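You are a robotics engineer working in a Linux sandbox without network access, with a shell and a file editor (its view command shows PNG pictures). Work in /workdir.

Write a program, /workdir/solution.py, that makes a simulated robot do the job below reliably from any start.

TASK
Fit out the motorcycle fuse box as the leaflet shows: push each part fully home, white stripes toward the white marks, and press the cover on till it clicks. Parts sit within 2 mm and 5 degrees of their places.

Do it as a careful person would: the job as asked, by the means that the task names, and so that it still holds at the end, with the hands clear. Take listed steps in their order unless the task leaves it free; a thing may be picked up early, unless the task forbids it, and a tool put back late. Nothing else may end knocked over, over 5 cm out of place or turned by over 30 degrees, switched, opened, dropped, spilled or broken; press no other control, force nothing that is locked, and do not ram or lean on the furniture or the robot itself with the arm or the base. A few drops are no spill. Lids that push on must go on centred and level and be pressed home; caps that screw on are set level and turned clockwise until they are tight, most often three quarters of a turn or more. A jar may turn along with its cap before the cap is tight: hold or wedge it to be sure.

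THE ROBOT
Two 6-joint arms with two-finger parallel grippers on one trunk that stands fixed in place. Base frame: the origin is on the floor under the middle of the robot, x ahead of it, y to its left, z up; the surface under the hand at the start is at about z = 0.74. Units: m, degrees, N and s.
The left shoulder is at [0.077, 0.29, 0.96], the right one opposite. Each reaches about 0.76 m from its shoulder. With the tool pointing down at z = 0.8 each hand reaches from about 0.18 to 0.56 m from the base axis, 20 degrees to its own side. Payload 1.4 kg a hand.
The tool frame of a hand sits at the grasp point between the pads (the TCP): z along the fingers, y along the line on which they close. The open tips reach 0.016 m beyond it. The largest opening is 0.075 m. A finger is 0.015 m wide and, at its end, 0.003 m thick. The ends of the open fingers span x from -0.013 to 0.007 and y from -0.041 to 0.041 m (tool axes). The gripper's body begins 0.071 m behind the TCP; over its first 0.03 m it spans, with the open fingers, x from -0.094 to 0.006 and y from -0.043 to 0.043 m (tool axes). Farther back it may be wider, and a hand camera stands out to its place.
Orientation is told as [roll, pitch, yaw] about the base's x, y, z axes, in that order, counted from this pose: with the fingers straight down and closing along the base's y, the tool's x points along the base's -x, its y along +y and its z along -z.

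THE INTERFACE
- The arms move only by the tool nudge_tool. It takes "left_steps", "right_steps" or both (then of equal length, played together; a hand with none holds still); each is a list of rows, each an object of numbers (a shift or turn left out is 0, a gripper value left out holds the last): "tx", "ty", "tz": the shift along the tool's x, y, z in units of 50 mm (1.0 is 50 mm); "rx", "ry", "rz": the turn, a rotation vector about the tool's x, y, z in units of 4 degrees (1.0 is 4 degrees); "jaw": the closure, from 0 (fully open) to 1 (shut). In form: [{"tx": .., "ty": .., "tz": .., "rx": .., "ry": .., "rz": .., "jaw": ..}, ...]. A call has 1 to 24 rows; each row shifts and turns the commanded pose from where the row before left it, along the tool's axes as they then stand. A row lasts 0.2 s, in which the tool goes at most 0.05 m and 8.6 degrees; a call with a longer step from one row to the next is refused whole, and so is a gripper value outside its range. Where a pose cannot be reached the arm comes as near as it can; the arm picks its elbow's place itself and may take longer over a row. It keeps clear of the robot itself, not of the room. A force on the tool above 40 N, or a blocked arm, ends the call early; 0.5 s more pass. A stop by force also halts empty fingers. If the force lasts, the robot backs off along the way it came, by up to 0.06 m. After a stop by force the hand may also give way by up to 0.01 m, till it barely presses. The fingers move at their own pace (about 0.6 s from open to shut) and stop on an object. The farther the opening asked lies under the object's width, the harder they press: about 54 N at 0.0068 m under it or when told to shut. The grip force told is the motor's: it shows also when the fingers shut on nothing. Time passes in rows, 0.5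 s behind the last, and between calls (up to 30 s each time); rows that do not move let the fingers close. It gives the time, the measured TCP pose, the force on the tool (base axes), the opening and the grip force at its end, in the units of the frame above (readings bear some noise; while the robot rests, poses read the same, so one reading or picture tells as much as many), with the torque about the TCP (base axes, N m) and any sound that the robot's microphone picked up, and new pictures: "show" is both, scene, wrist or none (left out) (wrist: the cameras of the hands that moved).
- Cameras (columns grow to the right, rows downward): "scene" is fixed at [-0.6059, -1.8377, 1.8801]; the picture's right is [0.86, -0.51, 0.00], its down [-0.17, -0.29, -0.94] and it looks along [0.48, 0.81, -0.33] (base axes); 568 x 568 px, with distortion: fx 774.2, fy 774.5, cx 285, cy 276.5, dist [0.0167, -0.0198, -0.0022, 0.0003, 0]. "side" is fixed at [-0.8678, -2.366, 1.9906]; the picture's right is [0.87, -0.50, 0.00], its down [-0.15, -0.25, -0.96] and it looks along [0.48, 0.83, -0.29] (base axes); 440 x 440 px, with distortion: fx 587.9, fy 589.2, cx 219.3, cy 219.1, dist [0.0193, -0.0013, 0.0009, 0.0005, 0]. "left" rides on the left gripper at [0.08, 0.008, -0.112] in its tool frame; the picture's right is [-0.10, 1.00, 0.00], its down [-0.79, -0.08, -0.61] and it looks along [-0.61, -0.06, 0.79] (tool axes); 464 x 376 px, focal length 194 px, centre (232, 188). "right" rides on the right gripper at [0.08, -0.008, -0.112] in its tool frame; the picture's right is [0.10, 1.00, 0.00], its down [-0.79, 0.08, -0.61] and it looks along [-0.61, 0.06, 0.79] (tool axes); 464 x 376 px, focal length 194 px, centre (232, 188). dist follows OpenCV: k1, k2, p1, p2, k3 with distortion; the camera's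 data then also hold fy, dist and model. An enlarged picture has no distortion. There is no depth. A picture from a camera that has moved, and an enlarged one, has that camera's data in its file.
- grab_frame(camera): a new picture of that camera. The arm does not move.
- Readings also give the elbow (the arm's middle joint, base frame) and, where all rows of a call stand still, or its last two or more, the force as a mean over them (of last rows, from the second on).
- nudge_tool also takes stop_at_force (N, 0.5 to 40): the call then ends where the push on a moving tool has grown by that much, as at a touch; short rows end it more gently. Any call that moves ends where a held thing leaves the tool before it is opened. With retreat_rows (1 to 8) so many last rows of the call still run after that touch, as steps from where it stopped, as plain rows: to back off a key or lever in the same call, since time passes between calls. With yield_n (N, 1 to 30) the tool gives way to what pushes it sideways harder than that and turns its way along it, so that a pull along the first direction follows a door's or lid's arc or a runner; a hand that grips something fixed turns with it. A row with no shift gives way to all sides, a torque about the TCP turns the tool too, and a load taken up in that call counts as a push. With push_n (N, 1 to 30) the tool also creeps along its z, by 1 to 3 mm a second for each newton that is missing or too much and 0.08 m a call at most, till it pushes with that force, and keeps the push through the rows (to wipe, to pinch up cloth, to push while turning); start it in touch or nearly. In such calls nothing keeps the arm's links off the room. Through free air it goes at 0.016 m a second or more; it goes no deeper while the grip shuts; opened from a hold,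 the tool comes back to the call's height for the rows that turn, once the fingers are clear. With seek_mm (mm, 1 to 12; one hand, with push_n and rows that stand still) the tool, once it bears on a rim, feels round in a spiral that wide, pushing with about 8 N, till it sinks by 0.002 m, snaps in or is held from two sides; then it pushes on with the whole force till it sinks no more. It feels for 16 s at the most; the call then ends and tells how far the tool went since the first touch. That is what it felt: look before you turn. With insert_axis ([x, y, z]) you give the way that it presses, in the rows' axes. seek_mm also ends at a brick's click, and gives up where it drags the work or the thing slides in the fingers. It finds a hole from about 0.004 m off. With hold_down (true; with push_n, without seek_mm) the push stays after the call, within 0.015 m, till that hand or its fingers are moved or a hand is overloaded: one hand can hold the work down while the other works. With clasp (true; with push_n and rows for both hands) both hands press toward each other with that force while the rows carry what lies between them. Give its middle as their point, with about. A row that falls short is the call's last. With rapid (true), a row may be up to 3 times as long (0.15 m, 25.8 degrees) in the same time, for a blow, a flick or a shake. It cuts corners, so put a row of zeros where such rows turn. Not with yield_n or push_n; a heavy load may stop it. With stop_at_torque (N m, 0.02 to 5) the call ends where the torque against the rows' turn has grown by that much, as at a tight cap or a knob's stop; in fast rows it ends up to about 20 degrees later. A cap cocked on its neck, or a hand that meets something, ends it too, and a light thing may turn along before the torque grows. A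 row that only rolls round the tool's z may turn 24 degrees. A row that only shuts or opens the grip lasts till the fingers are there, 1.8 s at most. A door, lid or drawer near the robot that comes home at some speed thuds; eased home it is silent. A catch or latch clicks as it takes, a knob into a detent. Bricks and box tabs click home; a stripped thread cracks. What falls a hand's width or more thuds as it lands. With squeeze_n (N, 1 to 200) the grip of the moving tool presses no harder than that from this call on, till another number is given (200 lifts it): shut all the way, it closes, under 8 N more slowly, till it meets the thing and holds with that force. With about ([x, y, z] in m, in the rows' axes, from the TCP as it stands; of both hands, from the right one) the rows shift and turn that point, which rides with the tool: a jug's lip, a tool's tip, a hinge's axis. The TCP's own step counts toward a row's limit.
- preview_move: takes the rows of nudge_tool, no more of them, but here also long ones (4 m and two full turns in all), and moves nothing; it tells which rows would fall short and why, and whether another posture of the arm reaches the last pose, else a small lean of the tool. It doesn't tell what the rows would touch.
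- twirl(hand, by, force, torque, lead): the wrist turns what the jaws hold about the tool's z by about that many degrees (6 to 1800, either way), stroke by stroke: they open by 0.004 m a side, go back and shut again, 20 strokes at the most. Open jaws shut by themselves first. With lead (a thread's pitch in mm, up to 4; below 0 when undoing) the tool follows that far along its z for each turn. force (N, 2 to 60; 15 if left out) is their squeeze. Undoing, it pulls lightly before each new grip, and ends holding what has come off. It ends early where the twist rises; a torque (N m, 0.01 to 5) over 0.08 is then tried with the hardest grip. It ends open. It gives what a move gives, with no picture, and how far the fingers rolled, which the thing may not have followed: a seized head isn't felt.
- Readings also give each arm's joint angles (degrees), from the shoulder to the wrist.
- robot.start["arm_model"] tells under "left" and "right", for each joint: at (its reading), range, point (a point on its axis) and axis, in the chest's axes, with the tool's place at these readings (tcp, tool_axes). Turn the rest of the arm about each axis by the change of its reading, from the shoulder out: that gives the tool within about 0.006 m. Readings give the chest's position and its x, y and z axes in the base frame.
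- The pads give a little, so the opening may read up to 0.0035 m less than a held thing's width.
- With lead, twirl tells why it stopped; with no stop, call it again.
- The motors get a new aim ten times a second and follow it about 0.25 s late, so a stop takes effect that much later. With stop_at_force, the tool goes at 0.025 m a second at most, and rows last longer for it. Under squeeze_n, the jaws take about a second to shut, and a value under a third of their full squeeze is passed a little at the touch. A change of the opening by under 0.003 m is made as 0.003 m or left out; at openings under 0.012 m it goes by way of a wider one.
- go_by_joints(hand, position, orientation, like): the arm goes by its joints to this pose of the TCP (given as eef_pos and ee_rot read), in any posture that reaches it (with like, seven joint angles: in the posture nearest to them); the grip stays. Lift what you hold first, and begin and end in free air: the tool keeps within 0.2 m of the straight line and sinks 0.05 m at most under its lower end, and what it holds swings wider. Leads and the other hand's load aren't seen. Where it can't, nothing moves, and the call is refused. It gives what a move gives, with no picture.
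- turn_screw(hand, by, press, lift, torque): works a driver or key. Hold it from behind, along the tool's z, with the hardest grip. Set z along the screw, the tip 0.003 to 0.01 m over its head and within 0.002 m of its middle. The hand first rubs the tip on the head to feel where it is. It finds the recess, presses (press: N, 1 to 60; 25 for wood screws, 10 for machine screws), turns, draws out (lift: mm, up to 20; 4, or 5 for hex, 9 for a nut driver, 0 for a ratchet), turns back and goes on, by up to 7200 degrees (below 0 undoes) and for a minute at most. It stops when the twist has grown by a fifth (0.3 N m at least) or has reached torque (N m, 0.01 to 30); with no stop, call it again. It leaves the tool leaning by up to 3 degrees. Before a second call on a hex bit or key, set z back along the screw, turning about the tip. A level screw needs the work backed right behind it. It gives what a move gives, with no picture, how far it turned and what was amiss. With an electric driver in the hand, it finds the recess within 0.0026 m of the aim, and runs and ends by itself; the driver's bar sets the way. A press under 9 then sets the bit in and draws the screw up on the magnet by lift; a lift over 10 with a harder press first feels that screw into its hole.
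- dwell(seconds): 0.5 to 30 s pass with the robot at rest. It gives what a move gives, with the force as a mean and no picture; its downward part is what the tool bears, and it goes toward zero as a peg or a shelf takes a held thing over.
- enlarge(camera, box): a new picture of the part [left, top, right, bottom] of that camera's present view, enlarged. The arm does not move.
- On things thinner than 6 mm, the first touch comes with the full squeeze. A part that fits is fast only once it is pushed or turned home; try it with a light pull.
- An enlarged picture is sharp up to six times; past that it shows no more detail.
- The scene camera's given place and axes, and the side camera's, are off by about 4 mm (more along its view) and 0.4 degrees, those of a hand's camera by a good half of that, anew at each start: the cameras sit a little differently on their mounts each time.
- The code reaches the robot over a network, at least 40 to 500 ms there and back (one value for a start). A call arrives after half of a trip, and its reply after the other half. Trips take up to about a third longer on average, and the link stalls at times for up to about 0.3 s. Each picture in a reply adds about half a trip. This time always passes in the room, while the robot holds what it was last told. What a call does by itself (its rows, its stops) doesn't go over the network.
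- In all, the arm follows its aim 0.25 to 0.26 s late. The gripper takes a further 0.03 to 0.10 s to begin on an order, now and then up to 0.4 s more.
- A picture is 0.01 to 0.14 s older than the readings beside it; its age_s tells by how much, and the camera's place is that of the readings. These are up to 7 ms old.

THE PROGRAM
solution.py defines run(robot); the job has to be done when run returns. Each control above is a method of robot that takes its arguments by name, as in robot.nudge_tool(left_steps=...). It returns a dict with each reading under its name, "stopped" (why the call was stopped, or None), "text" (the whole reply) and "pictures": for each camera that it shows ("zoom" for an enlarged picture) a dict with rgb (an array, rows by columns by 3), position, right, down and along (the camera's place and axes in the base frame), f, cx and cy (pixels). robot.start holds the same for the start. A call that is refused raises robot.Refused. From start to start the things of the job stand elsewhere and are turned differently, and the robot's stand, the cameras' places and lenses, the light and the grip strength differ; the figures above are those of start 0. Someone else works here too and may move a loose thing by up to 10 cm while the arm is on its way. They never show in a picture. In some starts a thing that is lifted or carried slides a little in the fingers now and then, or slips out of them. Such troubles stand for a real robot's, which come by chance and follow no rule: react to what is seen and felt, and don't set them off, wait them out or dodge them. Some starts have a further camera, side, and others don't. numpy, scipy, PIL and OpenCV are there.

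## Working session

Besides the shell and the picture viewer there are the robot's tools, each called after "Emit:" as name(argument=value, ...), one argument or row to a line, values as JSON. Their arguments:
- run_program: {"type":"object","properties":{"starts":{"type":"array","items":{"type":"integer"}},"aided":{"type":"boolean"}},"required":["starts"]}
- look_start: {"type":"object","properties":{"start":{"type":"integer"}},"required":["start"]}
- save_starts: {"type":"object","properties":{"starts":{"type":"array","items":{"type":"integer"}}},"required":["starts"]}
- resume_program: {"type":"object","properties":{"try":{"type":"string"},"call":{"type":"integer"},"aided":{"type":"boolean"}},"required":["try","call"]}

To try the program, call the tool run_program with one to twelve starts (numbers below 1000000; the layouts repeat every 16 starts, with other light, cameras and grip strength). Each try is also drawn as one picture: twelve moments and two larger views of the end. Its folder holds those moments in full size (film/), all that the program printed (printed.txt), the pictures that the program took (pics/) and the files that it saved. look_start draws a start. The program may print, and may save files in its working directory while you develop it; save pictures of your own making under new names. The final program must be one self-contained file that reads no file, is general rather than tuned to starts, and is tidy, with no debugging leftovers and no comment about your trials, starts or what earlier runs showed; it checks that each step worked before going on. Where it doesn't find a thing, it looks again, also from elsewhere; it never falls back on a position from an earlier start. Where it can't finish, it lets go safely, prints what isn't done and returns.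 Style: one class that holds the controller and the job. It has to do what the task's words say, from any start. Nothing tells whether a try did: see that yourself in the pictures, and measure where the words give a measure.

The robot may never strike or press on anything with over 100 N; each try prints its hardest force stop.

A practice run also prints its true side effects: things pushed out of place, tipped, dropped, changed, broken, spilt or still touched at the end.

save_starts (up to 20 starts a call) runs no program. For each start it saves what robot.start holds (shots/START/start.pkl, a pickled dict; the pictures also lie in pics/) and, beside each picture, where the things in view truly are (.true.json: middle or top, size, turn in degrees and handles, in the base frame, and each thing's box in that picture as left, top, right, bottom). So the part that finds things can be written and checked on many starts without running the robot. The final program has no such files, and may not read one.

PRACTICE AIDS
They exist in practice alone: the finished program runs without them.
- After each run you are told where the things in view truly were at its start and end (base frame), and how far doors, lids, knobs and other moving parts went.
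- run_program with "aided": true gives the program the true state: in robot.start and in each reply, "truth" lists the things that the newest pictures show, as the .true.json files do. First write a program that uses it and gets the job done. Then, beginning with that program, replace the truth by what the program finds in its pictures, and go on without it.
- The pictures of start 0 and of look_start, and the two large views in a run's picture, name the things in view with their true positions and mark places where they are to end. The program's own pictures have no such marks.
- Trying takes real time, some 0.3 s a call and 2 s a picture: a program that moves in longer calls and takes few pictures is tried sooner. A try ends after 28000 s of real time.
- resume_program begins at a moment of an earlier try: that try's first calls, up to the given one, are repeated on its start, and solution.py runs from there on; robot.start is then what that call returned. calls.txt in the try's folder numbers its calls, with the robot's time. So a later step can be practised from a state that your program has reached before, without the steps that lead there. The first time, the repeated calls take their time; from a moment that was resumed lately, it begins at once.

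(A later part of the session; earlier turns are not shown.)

```bash
cd /workdir; grep -E '^(>|!!|##)' runs/033_start102/trace.txt | cut -c1-190 | awk '/fan relay t=/,/red fuse t=/'; grep -E '^(>|!!|##)' runs/033_start102/trace.txt | cut -c1-190 | head -24
```

```text
## call 221 fan relay t=364 cpu=43
> pick_up @226 fan relay right c[0.8 0 0.6] z[0.5 0.7 -0.6] a239 p[-15  -2  28] 1.7 [723 -285 755]
!! TROUBLE @238 fan relay the fingers missed the part bring_out/move/pick_up/close_on
> pick_up @245 fan relay right c[0.8 0 0.6] z[0.5 0.6 -0.6] a92 p[-15 -17  28] 2.7 [743 -295 756]
!! TROUBLE @256 fan relay the fingers missed the part bring_out/move/pick_up/close_on
> drag @263 fan relay
!! TROUBLE @263 fan relay it is out of reach bring_out/drag
> drag @297 fan relay
> touch_down @297 right fan relay [4 77 -43 7 5 -92]
> pick_up @326 fan relay right c[0.3 0 0.9] z[0.7 0.6 -0.3] a36 p[-26 -17  18] 3.2 [746 -232 756]
!! TROUBLE @339 fan relay stopped in row 8 (right hand): the held thing left the tool; the commanded pose is now the measured one bring_out/move/pick_up/lift/line/command
## call 341 ignition module t=595 cpu=72
> pick_up @341 ignition module right c[0 -1 0] z[-1 0 0.1] a324 p[6 0 3] 3.1 [516 -223 753]
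> hand_over @352 right c[0 -1 0] z[-1 0 0.1] a356 p[3 0 2] -> c[0 1 0] z[0.8 0 -0.7] a157 p[-4  0 44] 2.9
> insert @367 left c[0 1 0] z[0.8 0 -0.7] a154 p[-4  0 44] 1.6 [-36 68 -45 24 26 -25]
> seat ignition module HOME ['heard: snap']
## call 401 diode t=693 cpu=81
> pick_up @406 diode left c[0 -1 0] z[0.9 0 -0.5] a28 p[-18   0   7] 3.2 [525 97 746]
> hand_over @418 left c[0 -1 0] z[0.9 0 -0.5] a45 p[-16   2   7] -> c[0 -1 0] z[-0.6 0 -0.8] a49 p[ 6  0 26] 2.5
> insert @437 right c[0 -1 0] z[-0.6 0 -0.8] a62 p[ 6 -1 25] 1.0 [20 60 -30 29 -10 17]
> seat diode HOME ['heard: snap']
## call 474 start relay t=810 cpu=90
> pick_up @479 start relay right c[1 0 0] z[0 1 0] a514 p[ 0 -2 15] 1.9 [484 -241 753]
> hand_over @492 right c[1 0 0] z[0 1 0] a530 p[ 0 -2 15] -> c[0 1 0] z[0.6 0 -0.8] a114 p[-4  0 31] 1.8
> insert @507 left c[0 1 0] z[0.6 0 -0.8] a118 p[-2  0 31] 1.0 [-34 61 -34 34 19 -29]
> seat start relay HOME ['heard: snap']
## call 546 lights relay t=917 cpu=97
> pick_up @548 lights relay right c[-1 0 0] z[0 1 0.3] a171 p[  0 -12  -1] 2.4 [350 -280 754]
> hand_over @559 right c[-1 0 0] z[0 1 0.3] a163 p[ -1 -11  -2] -> c[0 1 0] z[0.7 0 -0.7] a115 p[-6  0 31] 2.1
> insert @575 left c[0 1 0] z[0.7 0 -0.8] a148 p[-5  0 29] 1.0 [-39 64 -38 30 23 -30]
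> seat lights relay HOME ['heard: snap']
## call 604 fan relay t=1007 cpu=105
> pick_up @613 fan relay right c[0.5 0 0.9] z[0.7 0.6 -0.4] a142 p[-21 -10  21] 2.0 [749 -228 755]
!! TROUBLE @624 fan relay stopped in row 5 (right hand): the force on the tool passed its limit at 40 N (the readings are from after the stop); the commanded pose is now the measured one fit
> put_aside @626 right
> lay_down @626 right [352 -150 756]
!! TROUBLE @628 fan relay stopped in row 4 (right hand): the force on the tool passed its limit at 40 N (the readings are from after the stop); the commanded pose is now the measured one fit
> put_aside @630 right
> lay_down @630 right [352 -150 756]
!! TROUBLE @632 fan relay stopped in row 4 (right hand): the force on the tool passed its limit at 40 N (the readings are from after the stop); the commanded pose is now the measured one fit
> put_aside @634 right
> lay_down @634 right [352 -150 756]
!! TROUBLE @636 fan relay stopped in row 4 (right hand): the force on the tool passed its limit at 40 N (the readings are from after the stop); the commanded pose is now the measured one fit
> put_aside @638 right
> lay_down @638 right [352 -150 756]
!! TROUBLE @640 fan relay stopped in row 4 (right hand): the force on the tool passed its limit at 40 N (the readings are from after the stop); the commanded pose is now the measured one fit
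!! TROUBLE @644 fan relay stopped in row 4 (right hand): the force on the tool passed its limit at 40 N (the readings are from after the stop); the commanded pose is now the measured one fit
> pick_up @652 fan relay right c[0.6 0 0.8] z[0.6 0.6 -0.5] a55 p[-23 -10  29] 4.3 [748 -235 755]
!! TROUBLE @662 fan relay stopped in row 7 (right hand): the force on the tool passed its limit at 40 N (the readings are from after the stop); the commanded pose is now the measured one fit
> put_aside @664 right
> lay_down @664 right [352 -178 756]
!! TROUBLE @666 fan relay stopped in row 4 (right hand): the force on the tool passed its limit at 40 N (the readings are from after the stop); the commanded pose is now the measured one fit
> put_aside @667 right
> lay_down @667 right [352 -178 756]
!! TROUBLE @669 None stopped in row 3 (right hand): the force on the tool passed its limit at 40 N (the readings are from after the stop); the commanded pose is now the measured one put_asid
> put_aside @670 right
> lay_down @670 right [352 -178 756]
!! TROUBLE @672 None stopped in row 4 (right hand): the force on the tool passed its limit at 40 N (the readings are from after the stop); the commanded pose is now the measured one put_asid
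> put_aside @673 right
> lay_down @673 right [352 -178 756]
!! TROUBLE @675 None stopped in row 4 (right hand): the force on the tool passed its limit at 40 N (the readings are from after the stop); the commanded pose is now the measured one put_asid
## call 676 flasher t=1130 cpu=116
!! TROUBLE @678 flasher stopped in row 4 (right hand): the held thing left the tool; the commanded pose is now the measured one fit/fetch/find/survey/overlook/park/travel/follow/command
> pick_up @688 flasher left c[0.9 -0.3 0] z[0.2 0.6 -0.8] a438 p[ 0 -1 28] 0.9 [705 68 755]
> lay_down @701 left [330 168 755]
> pick_up @709 flasher left c[0.9 -0.3 0] z[0.3 0.9 0] a549 p[ 0 -1 15] 1.8 [330 168 755]
> hand_over @722 left c[0.9 -0.3 0] z[0.3 0.9 0] a561 p[-2 -1 16] -> c[0.5 0.9 0] z[0.3 -0.2 -0.9] a155 p[-4  2 38] 2.0
> insert @739 right c[0.5 0.9 0] z[0.3 -0.2 -0.9] a153 p[-5  4 38] 0.8 [19 59 -36 54 -17 48]
!! TROUBLE @774 flasher it does not go down fit/carry_on/insert
> insert @776 right c[0.5 0.8 0] z[0.3 -0.2 -0.9] a177 p[-5  3 36] 1.8 [19 60 -36 55 -17 50]
!! TROUBLE @801 flasher it does not go down fit/carry_on/insert
> insert @802 right c[0.6 0.8 0] z[0.3 -0.2 -0.9] a180 p[-5  3 36] 2.8 [20 59 -35 53 -18 51]
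!! TROUBLE @827 flasher it does not go down fit/carry_on/insert
> insert @828 right c[0.6 0.8 0] z[0.4 -0.2 -0.9] a180 p[-5  3 36] 3.7 [20 59 -34 53 -19 53]
!! TROUBLE @867 flasher it does not go down fit/carry_on/insert
> insert @868 right c[0.6 0.8 0] z[0.3 -0.3 -0.9] a183 p[-5  4 36] 4.6 [20 59 -35 54 -20 53]
!! TROUBLE @901 flasher it does not go down fit/carry_on/insert
> insert @903 right c[0.6 0.8 0] z[0.3 -0.2 -0.9] a179 p[-5  4 36] 5.5 [20 60 -36 55 -20 53]
!! TROUBLE @944 flasher it does not go down fit/carry_on/insert
> insert @946 right c[0.6 0.8 0] z[0.4 -0.2 -0.9] a171 p[-5  4 37] 6.4 [20 59 -35 53 -19 52]
!! TROUBLE @971 flasher it does not go down fit/carry_on/insert
> put_aside @973 right
> lay_down @973 right [360 -180 752]
## call 981 red fuse t=1629 cpu=167
## call 161 purple fuse t=243 cpu=28
> pick_up @166 purple fuse left c[0 0 -1] z[0.6 -0.8 0] a19 p[-3 15  3] 1.9 [640 102 742]
> lay_down @182 left [361 92 743]
## call 194 orange fuse t=309 cpu=35
> pick_up @197 orange fuse left c[0 0 -1] z[0.6 -0.8 0] a16 p[-8 15  3] 1.9 [656 172 744]
> lay_down @207 left [302 29 743]
## call 221 fan relay t=364 cpu=43
> pick_up @226 fan relay right c[0.8 0 0.6] z[0.5 0.7 -0.6] a239 p[-15  -2  28] 1.7 [723 -285 755]
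!! TROUBLE @238 fan relay the fingers missed the part bring_out/move/pick_up/close_on
> pick_up @245 fan relay right c[0.8 0 0.6] z[0.5 0.6 -0.6] a92 p[-15 -17  28] 2.7 [743 -295 756]
!! TROUBLE @256 fan relay the fingers missed the part bring_out/move/pick_up/close_on
> drag @263 fan relay
!! TROUBLE @263 fan relay it is out of reach bring_out/drag
> drag @297 fan relay
> touch_down @297 right fan relay [4 77 -43 7 5 -92]
> pick_up @326 fan relay right c[0.3 0 0.9] z[0.7 0.6 -0.3] a36 p[-26 -17  18] 3.2 [746 -232 756]
!! TROUBLE @339 fan relay stopped in row 8 (right hand): the held thing left the tool; the commanded pose is now the measured one bring_out/move/pick_up/lift/line/command
## call 341 ignition module t=595 cpu=72
> pick_up @341 ignition module right c[0 -1 0] z[-1 0 0.1] a324 p[6 0 3] 3.1 [516 -223 753]
> hand_over @352 right c[0 -1 0] z[-1 0 0.1] a356 p[3 0 2] -> c[0 1 0] z[0.8 0 -0.7] a157 p[-4  0 44] 2.9
> insert @367 left c[0 1 0] z[0.8 0 -0.7] a154 p[-4  0 44] 1.6 [-36 68 -45 24 26 -25]
> seat ignition module HOME ['heard: snap']
## call 401 diode t=693 cpu=81
> pick_up @406 diode left c[0 -1 0] z[0.9 0 -0.5] a28 p[-18   0   7] 3.2 [525 97 746]
```

View /workdir/runs/033_start102/film.png

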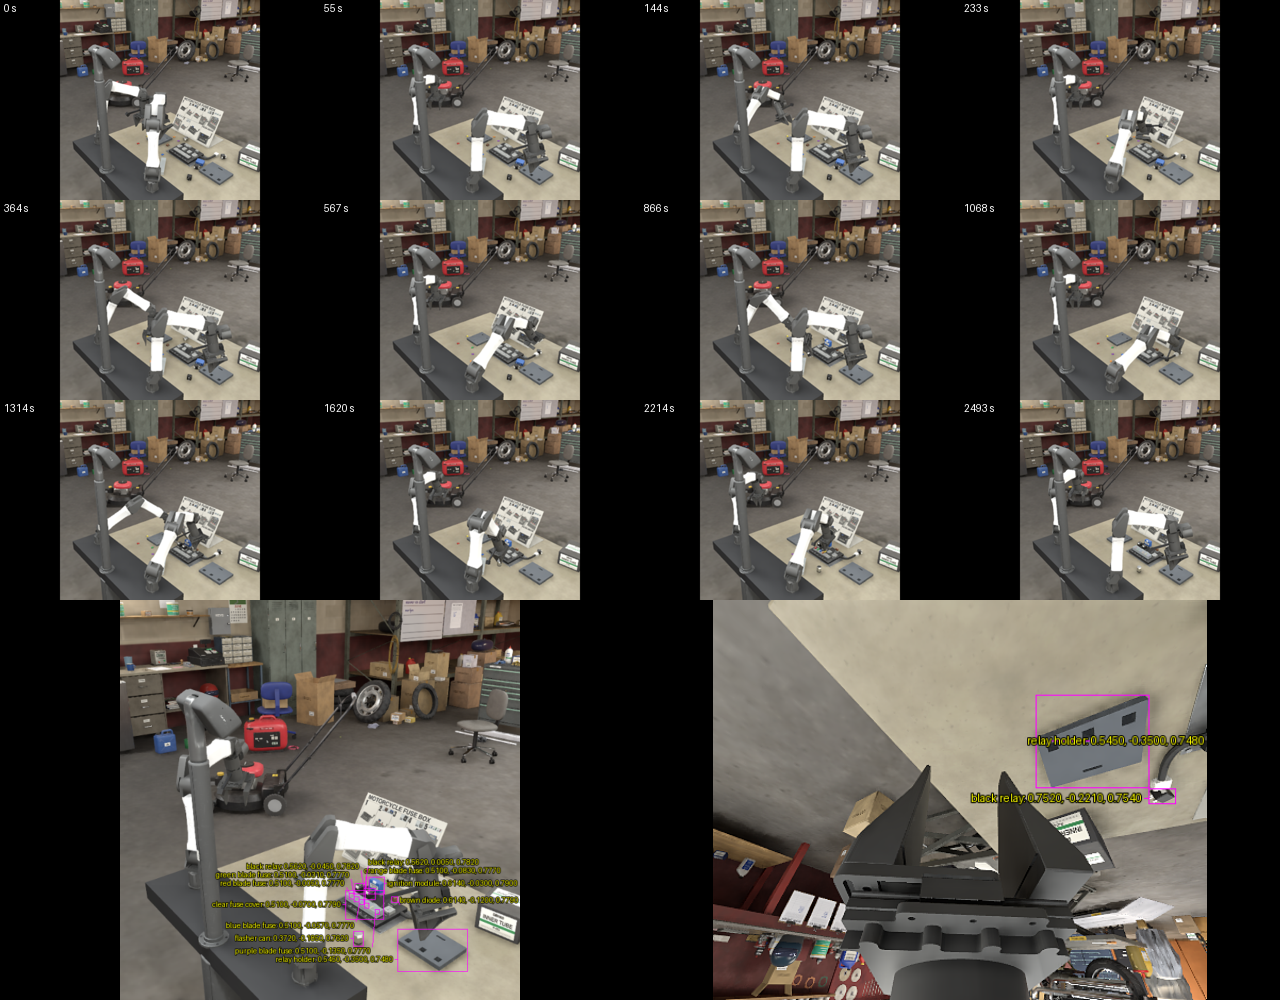

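```bash
cd /workdir; awk '/^## call 221/,/^## call 341/' runs/033_start102/trace.txt | cut -c1-170 | head -70
```

```text
## call 221 fan relay t=364 cpu=43
> pick_up @226 fan relay right c[0.8 0 0.6] z[0.5 0.7 -0.6] a239 p[-15  -2  28] 1.7 [723 -285 755]
  d031 track s0.91 n218 [1.1 -0.9 0.3 0.1 -0.1 0.2]
  d032 track s0.85 n223 [-0.4 0.3 -0.2 0 0.1 0.1]
  settle [0.5 -0.9 5.4] [-0.5 -0.9 -0.4]
  d033 shut at [-0.8 1 -0.8 -0.3 0 -0.2] [-9 0 7] 47.8
!! TROUBLE @238 fan relay the fingers missed the part bring_out/move/pick_up/close_on
  d034 find fan relay [741 -282] s0.95 e87 s0.77 e58 s0.78 e52 n173 up [0 -1 0] z2 True 1s
> pick_up @245 fan relay right c[0.8 0 0.6] z[0.5 0.6 -0.6] a92 p[-15 -17  28] 2.7 [743 -295 756]
  d035 track s0.91 n221 [1.3 1.9 0.4 0.1 0 0.4]
  d036 track s0.87 n221 [-0.6 -0.1 0.3 0 0.1 0.1]
  settle [-0.5 -1.4 3.3] [-0.2 -0.7 2.1]
  settle [-0.3 -0.4 -0.9]
  d037 shut at [-0.5 0.9 -0.1 0.1 0.3 -0.1] [-3 0 1] 48.3
!! TROUBLE @256 fan relay the fingers missed the part bring_out/move/pick_up/close_on
  d038 find fan relay [759 -276] s0.90 e88 s0.78 e56 s0.71 e52 n195 up [0 -1 0] z2 True 3s
> drag @263 fan relay
!! TROUBLE @263 fan relay it is out of reach bring_out/drag
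  d039 find fan relay [754 -291] s0.94 e86 s0.83 e60 s0.80 e57 n176 up [0 -1 0] z2 True 2s
> drag @297 fan relay
> touch_down @297 right fan relay [4 77 -43 7 5 -92]
  d040 track s0.84 n235 [0.1 0.6 0.1 -1.6 0.9 0.1]
  d041 track s0.84 n229 [0.2 -2.7 0.6 1.3 -1.1 -0.4]
  settle [2.3 1.5 9.7]R [-2.8 1.3 -2.2] [-1.6 -0.2 -1.6] [-1.1 -0.2 -0.7]
  bear 11 [-3 0 8] None
  bear 11 [-3 0 11] None
  bear 11 [-3 -1 11] None
  bear 0 [4 1 3] None
  d042 find fan relay [742 -210] s0.91 e76 s0.92 e68 s0.88 e67 n166 up [0 -1 0] z1 True 2s
  d043 examine s0.98 n105 [-0.8 0.1 0 1.4 -1.3 -0.1]
  d044 examine s0.85 n113 [-0.8 0.1 0.3 2.8 -4.3 0.1]
  d045 examine s0.84 n107 [-0.8 0.3 -0.1 1.3 -0.6 -0.1]
  d046 examine s0.71 n156 [-0.5 0.2 0 0.6 0.1 0]
> pick_up @326 fan relay right c[0.3 0 0.9] z[0.7 0.6 -0.3] a36 p[-26 -17  18] 3.2 [746 -232 756]
  d047 track s0.93 n164 [1.8 1.5 0.5 0 -0.5 0.2]
  d048 track s0.92 n153 [-0.4 0.6 -0.2 -0.1 0.1 0]
  settle [-0.3 -2.5 5.8] [-1.1 -0.1 -1.4] [-0.1 0.5 -1.2]
  settle [-0.6 0.9 -1.9] [-0.2 1.1 -1.5]
  d049 shut at [0.4 1.5 1 0 0 -0.2] [-1 0 0] 31.3
  call 339 row 8 (right hand): the held thing left the tool; the commanded pose is now the measured one  [9 1 -6] 0.0
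!! TROUBLE @339 fan relay stopped in row 8 (right hand): the held thing left the tool; the commanded pose is now the measured one bring_out/move/pick_up/lift/line/command
## call 341 ignition module t=595 cpu=72
```

```bash
cd /workdir; cat dev/mo.py | head -20; cd runs/033_start102; python3 ../../dev/mo.py 3 420 d031* d032* d033* d034* d037* d038* d039* d042* d049*; cd ../..; ls dev/out/a.png
```

```text
import sys,cv2,numpy as np,glob
# usage: mo.py ncols cellwidth files...
n=int(sys.argv[1]);w=int(sys.argv[2]);fs=sys.argv[3:]
ims=[cv2.imread(f) for f in fs]
h=int(max(i.shape[0]*w/i.shape[1] for i in ims))
rows=(len(ims)+n-1)//n
M=np.zeros((rows*h,n*w,3),np.uint8)
for k,(f,i) in enumerate(zip(fs,ims)):
    hh=int(i.shape[0]*w/i.shape[1]); j=cv2.resize(i,(w,hh),interpolation=cv2.INTER_AREA if w<i.shape[1] else cv2.INTER_CUBIC)
    cv2.putText(j,f.split('/')[-1][:-4],(3,13),0,0.45,(0,255,255),1)
    M[k//n*h:k//n*h+hh,k%n*w:k%n*w+w]=j
cv2.imwrite('/workdir/dev/out/a.png',M)
dev/out/a.png
```

View /workdir/dev/out/a.png

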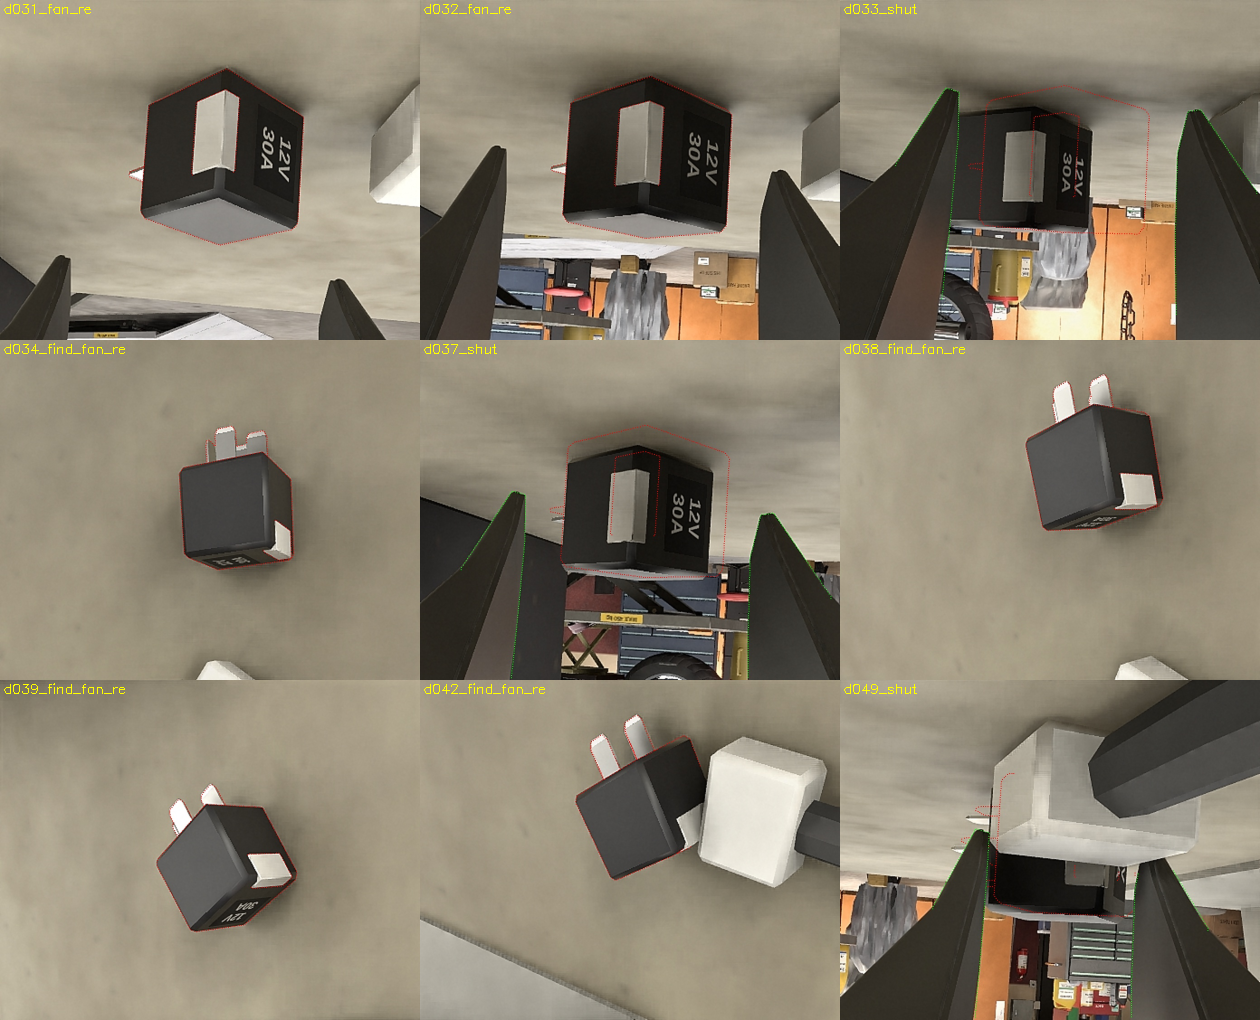

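```bash
cd /workdir; for s in 97 99 101 103 105 106 107 109 111; do echo "== $s"; grep -E '^!!' runs/033_start$s/trace.txt | sed 's/(the readings.*measured one//; s/stopped in row//; s/; the commanded pose is now the measured one//' | cut -c11-190; done; awk '/^> insert @739/,/^> insert @776/' runs/033_start102/trace.txt | cut -c1-150
```

```text
== 97
 @919 green fuse the arm fell short fit/carry_on/insert/enter/aim_over/line/command
== 99
 @334 ignition module the arm fell short fit/carry_on/insert/let_go/grip/command
 @358 ignition module  3 (right hand): the force on the tool passed its limit at 40 N  fit/carry_on/park/travel/follow/command
 @362 ignition module  6 (right hand): the force on the tool passed its limit at 45 N  fit/carry_on/put_aside/lay_down/travel/follow/command
 @412 ignition module the fingers missed the part fit/carry_on/hand_over/close_on
 @422 ignition module the arm fell short fit/carry_on/put_aside/lay_down/line/command
 @921 flasher it does not go down fit/carry_on/insert
 @1038 red fuse it does not go down fit/carry_on/insert
== 101
 @327 diode the fingers missed the part fit/carry_on/hand_over/close_on
 @884 blue fuse  19 (right hand): the force on the tool passed its limit at 47 N  fit/carry_on/hand_over/travel/follow/command
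== 103
 @195 purple fuse  1 (left hand): the held thing left the tool bring_out/move/pick_up/close_on/grip/command
 @202 purple fuse it is out of reach bring_out/drag
 @1249 None there is no free way park/travel
== 105
 @211 orange fuse the part is not where it was bring_out/move/pick_up/come_down_on/track
 @653 fan relay it does not go down fit/carry_on/insert
 @1496 None there is no free way park/travel
 @1505 None there is no free way park/travel
 @1513 None there is no free way park/travel
== 106
 @421 diode the arm fell short fit/fetch/pick_up/come_down_on/settle/line/command/command
 @1087 blue fuse it does not go down fit/carry_on/insert
== 107
 @465 start relay the part is not where it was fit/carry_on/hand_over/track
== 109
 @189 purple fuse the part is not where it was bring_out/move/pick_up/come_down_on/track
 @786 green fuse the arm fell short fit/carry_on/insert/enter/aim_over/line/command
 @954 orange fuse the arm fell short fit/carry_on/insert/enter/aim_over/line/command
 @1232 cover it does not go down fit/carry_on/insert
== 111
 @200 orange fuse  4 (left hand): the held thing left the tool bring_out/move/pick_up/lift/line/command
 @778 red fuse the fingers missed the part fit/fetch/move/pick_up/close_on
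 @899 green fuse the part is not where it was fit/fetch/move/pick_up/come_down_on/track
> insert @739 right c[0.5 0.9 0] z[0.3 -0.2 -0.9] a153 p[-5  4 38] 0.8 [19 59 -36 54 -17 48]
  d158 place_o s0.66 n162 [0.8 0.1 1.1 0 0 0.1]
  d159 place_o s0.77 n125 [-0.2 -1.2 -0.8 -0.3 -0.1 0]
  over [2 3.1 35.9 0.4 -0.6 0.2]
  settle [0.1 0.6 -2.1] [-0.2 0.1 -1.4]
  d160 place_o s0.74 n162 [0.4 1.1 -0.6 0.2 -0.2 0]
  d161 place_o s0.71 n135 [-0.2 -1.2 -1.1 -0.3 0.4 -0.5]
  over [-0.6 1.2 11.1 -0.1 0.1 -0.3]
  settle [-0.5 1.3 -1.6] [-0.3 0.5 -1] [-1.7 -1.8 -2] [1.2 -0.8 1.1] [0.7 -0.5 0.7] [1 -0.4 1.1]
  d162 place_o s0.72 n185 [-0.3 0.8 -1.6 -0.5 0.5 1]
  d163 place_o s0.72 n140 [0 -1.2 -1.1 0.1 -0.2 -0.4]
  over [0.1 0.4 12.8 -0.5 0.3 0]
  d164 place_o s0.72 n182 [0.5 0.5 0.1 0 -0.1 0.4]
  d165 place_o s0.69 n149 [-0.1 -1.2 -1.2 0.2 0.1 -0.5]
  over [0.1 0.6 9.6 -0.7 0 0.1]
  bear 14 [-3 -1 12] [-0.4 0.5 7.7 -0.8 0]
  bear 18 [-2 0 20] [-1.4 0.2 6.1 -0.8 0.1]
  bear 22 [-2 0 22] [-1.1 0.6 6.6 -0.8 0.1]
  bear 26 [-4 -1 26] [-3.2 0.4 4.5 -1 0.6]
  bear 30 [-2 0 27] [-5.6 -0.2 -0.2 -1.2 1.3]
  bear 34 [-2 0 34] [-7.3 -0.8 -2.7 -1.3 1.7]
  bear 38 [-1 0 40] [-8.4 -0.8 -3.4 -1.4 1.9]
  call 771 row 2 (right hand): the force on the tool passed its limit at 42 N (the readings are from after the stop); the commanded pose is now the me
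  bear 2 [0 1 5] [0.4 0.4 9.3 -1.3 -0.1]
  d166 place_o s0.71 n181 [0.5 0.2 -0.1 0 0 0.5]
  d167 place_o s0.67 n151 [0 -1.2 -1.2 0.3 -0.2 0.9]
  over [0.3 0.7 9.6 -1.3 -0.2 1]
!! TROUBLE @774 flasher it does not go down fit/carry_on/insert
  d168 check_g s0.63 n196 [0.6 -2.9 -1.8 0.5 -0.1 0.5]
> insert @776 right c[0.5 0.8 0] z[0.3 -0.2 -0.9] a177 p[-5  3 36] 1.8 [19 60 -36 55 -17 50]
```

```bash
cd /workdir; awk '/^## call 676/,/^> insert @739/' runs/033_start102/trace.txt | cut -c1-150 | grep -E '^  d|^>' ; cd runs/033_start102; python3 ../../dev/mo.py 3 420 d147* d148* d15[0-7]* d162* d163*
```

```text
  d144 find flasher [690 72] s0.76 e37 s0.62 e14 s0.62 e13 n172 up [-0.3 -0.9 0] z-1 True 1s
> pick_up @688 flasher left c[0.9 -0.3 0] z[0.2 0.6 -0.8] a438 p[ 0 -1 28] 0.9 [705 68 755]
  d145 track s0.92 n186 [-0.8 -0.9 -0.1 0.1 0.3 -0.2]
  d146 track s0.70 n173 [0.8 0.3 0.8 -0.4 -0.4 0.3]
  d147 shut at [1.8 0.2 0.6 0.1 -0.3 -0.5] [-7 3 7] 28.6
  d148 check_g s0.90 n120 [1.1 -0.5 0.7 -0.1 -2.8 -0.5]
> lay_down @701 left [330 168 755]
> pick_up @709 flasher left c[0.9 -0.3 0] z[0.3 0.9 0] a549 p[ 0 -1 15] 1.8 [330 168 755]
  d149 track s0.75 n220 [6.4 -3.9 -2.2 0 0.6 0.3]
  d150 track s0.72 n222 [-0.3 -0.2 0 0 -0.1 0.1]
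  d151 shut at [-0.8 0.3 0.8 0.3 0.1 0.3] [-2 0 16] 28.6
  d152 check_g s0.67 n160 [1.5 -0.2 -0.4 0 -0.1 0.3]
> hand_over @722 left c[0.9 -0.3 0] z[0.3 0.9 0] a561 p[-2 -1 16] -> c[0.5 0.9 0] z[0.3 -0.2 -0.9] a155 p[-4  2 38] 2.0
  d153 check_g s0.70 n162 [-0.3 -1.9 -0.1 -0.1 0.3 0.4]
  d154 track s0.62 n139 [-0.2 3.4 2.9 0.7 0.6 1.6]
  d155 track s0.63 n137 [-0.2 -0.1 0.4 -0.9 -0.9 0.5]
  d156 shut at [-0.4 -0.1 0.2 -0.3 0.2 -0.1] [0 -1 1] 28.6
  d157 check_g s0.77 n200 [0 0.8 1 -0.8 -1.5 -1.7]
> insert @739 right c[0.5 0.9 0] z[0.3 -0.2 -0.9] a153 p[-5  4 38] 0.8 [19 59 -36 54 -17 48]
```

View /workdir/dev/out/a.png

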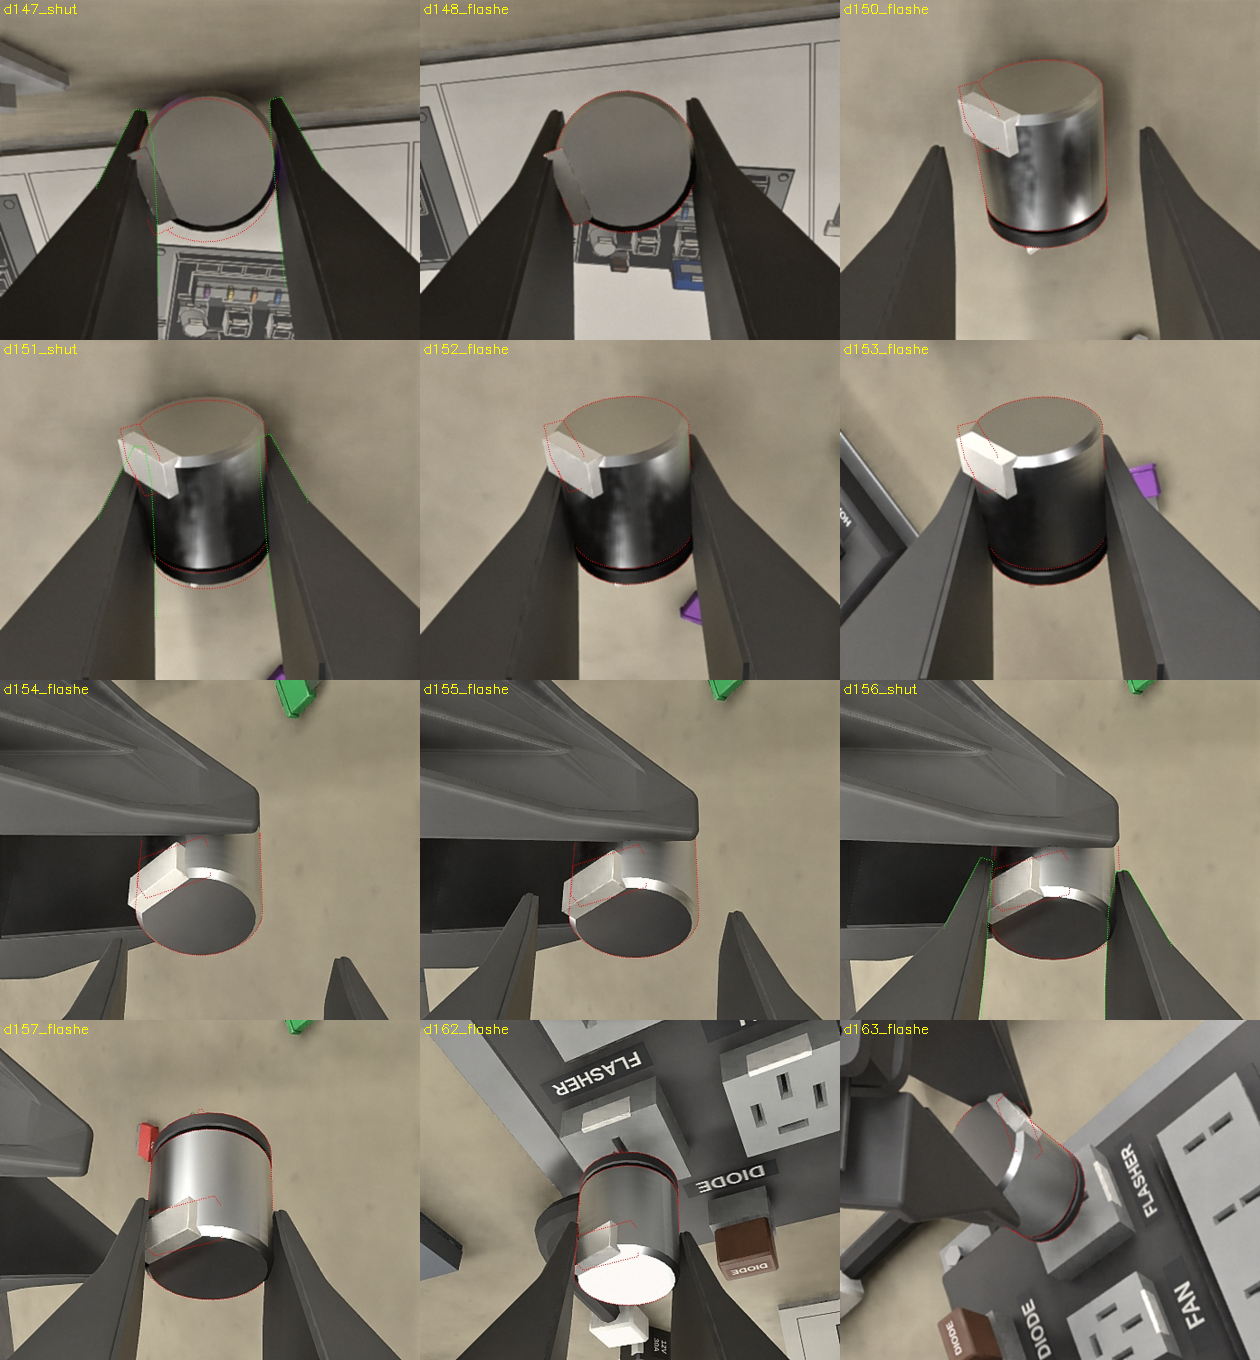

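```bash
cd /workdir; grep -A1 'call 599' runs/033_start98/trace.txt | cut -c150-400; grep -h -E 'call [0-9]+ .*(reach|short)' runs/033_start{97,99,100,106,109}/trace.txt | cut -c1-330; sed -n 595,602p runs/033_start98/calls.txt | cut -c1-200; ls runs/033_start98/pics | sed -n 1,12p; du -sh runs/033_start98 runs/033_start98/pics; df -h /workdir | tail -1
```

```text
asured one ['heard: snap'] [-7 4 39] 27.0

  call 919  ['right hand out of reach, approached as far as the arm can: row 1 (row 1: the arm would meet the other arm; short by 0.008 m and 2.0 degrees)'] [-2 -1 1] 4.3
  call 334  ["right hand out of reach, approached as far as the arm can: row 1 (row 1: the arm can't take that pose from this posture; short by 0.0 m and 4.0 degree"] [2 1 0] 68.3
  call 422 stop_at=16  ["left hand out of reach, approached as far as the arm can: row 1 (row 1: the arm would meet the robot's body; short by 0.008 m and 1.0 degrees)"] [0 0 0] 53.1
  call 502  ["left hand out of reach, approached as far as the arm can: row 1 (row 1: the arm can't take that pose from this posture; short by 0.0 m and 5.0 degrees"] [-1 1 0] 42.0
  call 421  ["left hand out of reach, approached as far as the arm can: row 1 (row 1: the arm would meet the robot's body; short by 0.009 m and 0.0 degrees)"] [0 1 2] 34.0
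  call 786  ['right hand out of reach, approached as far as the arm can: row 2 (row 2: the arm would meet the other arm; short by 0.006 m and 0.0 degrees)'] [-1 -1 1] 4.4
  call 954  ['left hand out of reach, approached as far as the arm can: row 1 (row 1: the arm would meet the other arm; short by 0.005 m and 0.0 degrees)'] [1 0 0] 4.1
595 1037.7 s nudge_tool
596 1039.7 s nudge_tool
597 1041.6 s nudge_tool
598 1043.6 s nudge_tool
599 1045.2 s nudge_tool
600 1047.8 s nudge_tool
601 1049.2 s nudge_tool
602 1051.5 s nudge_tool
000_left.json
000_left.png
000_right.json
000_right.png
000_scene.json
000_scene.png
000_side.json
000_side.png
006_zoom.json
006_zoom.png
009_zoom.json
009_zoom.png
208M	runs/033_start98
/dev/vda        252G  5.6G   76G   7% /
```

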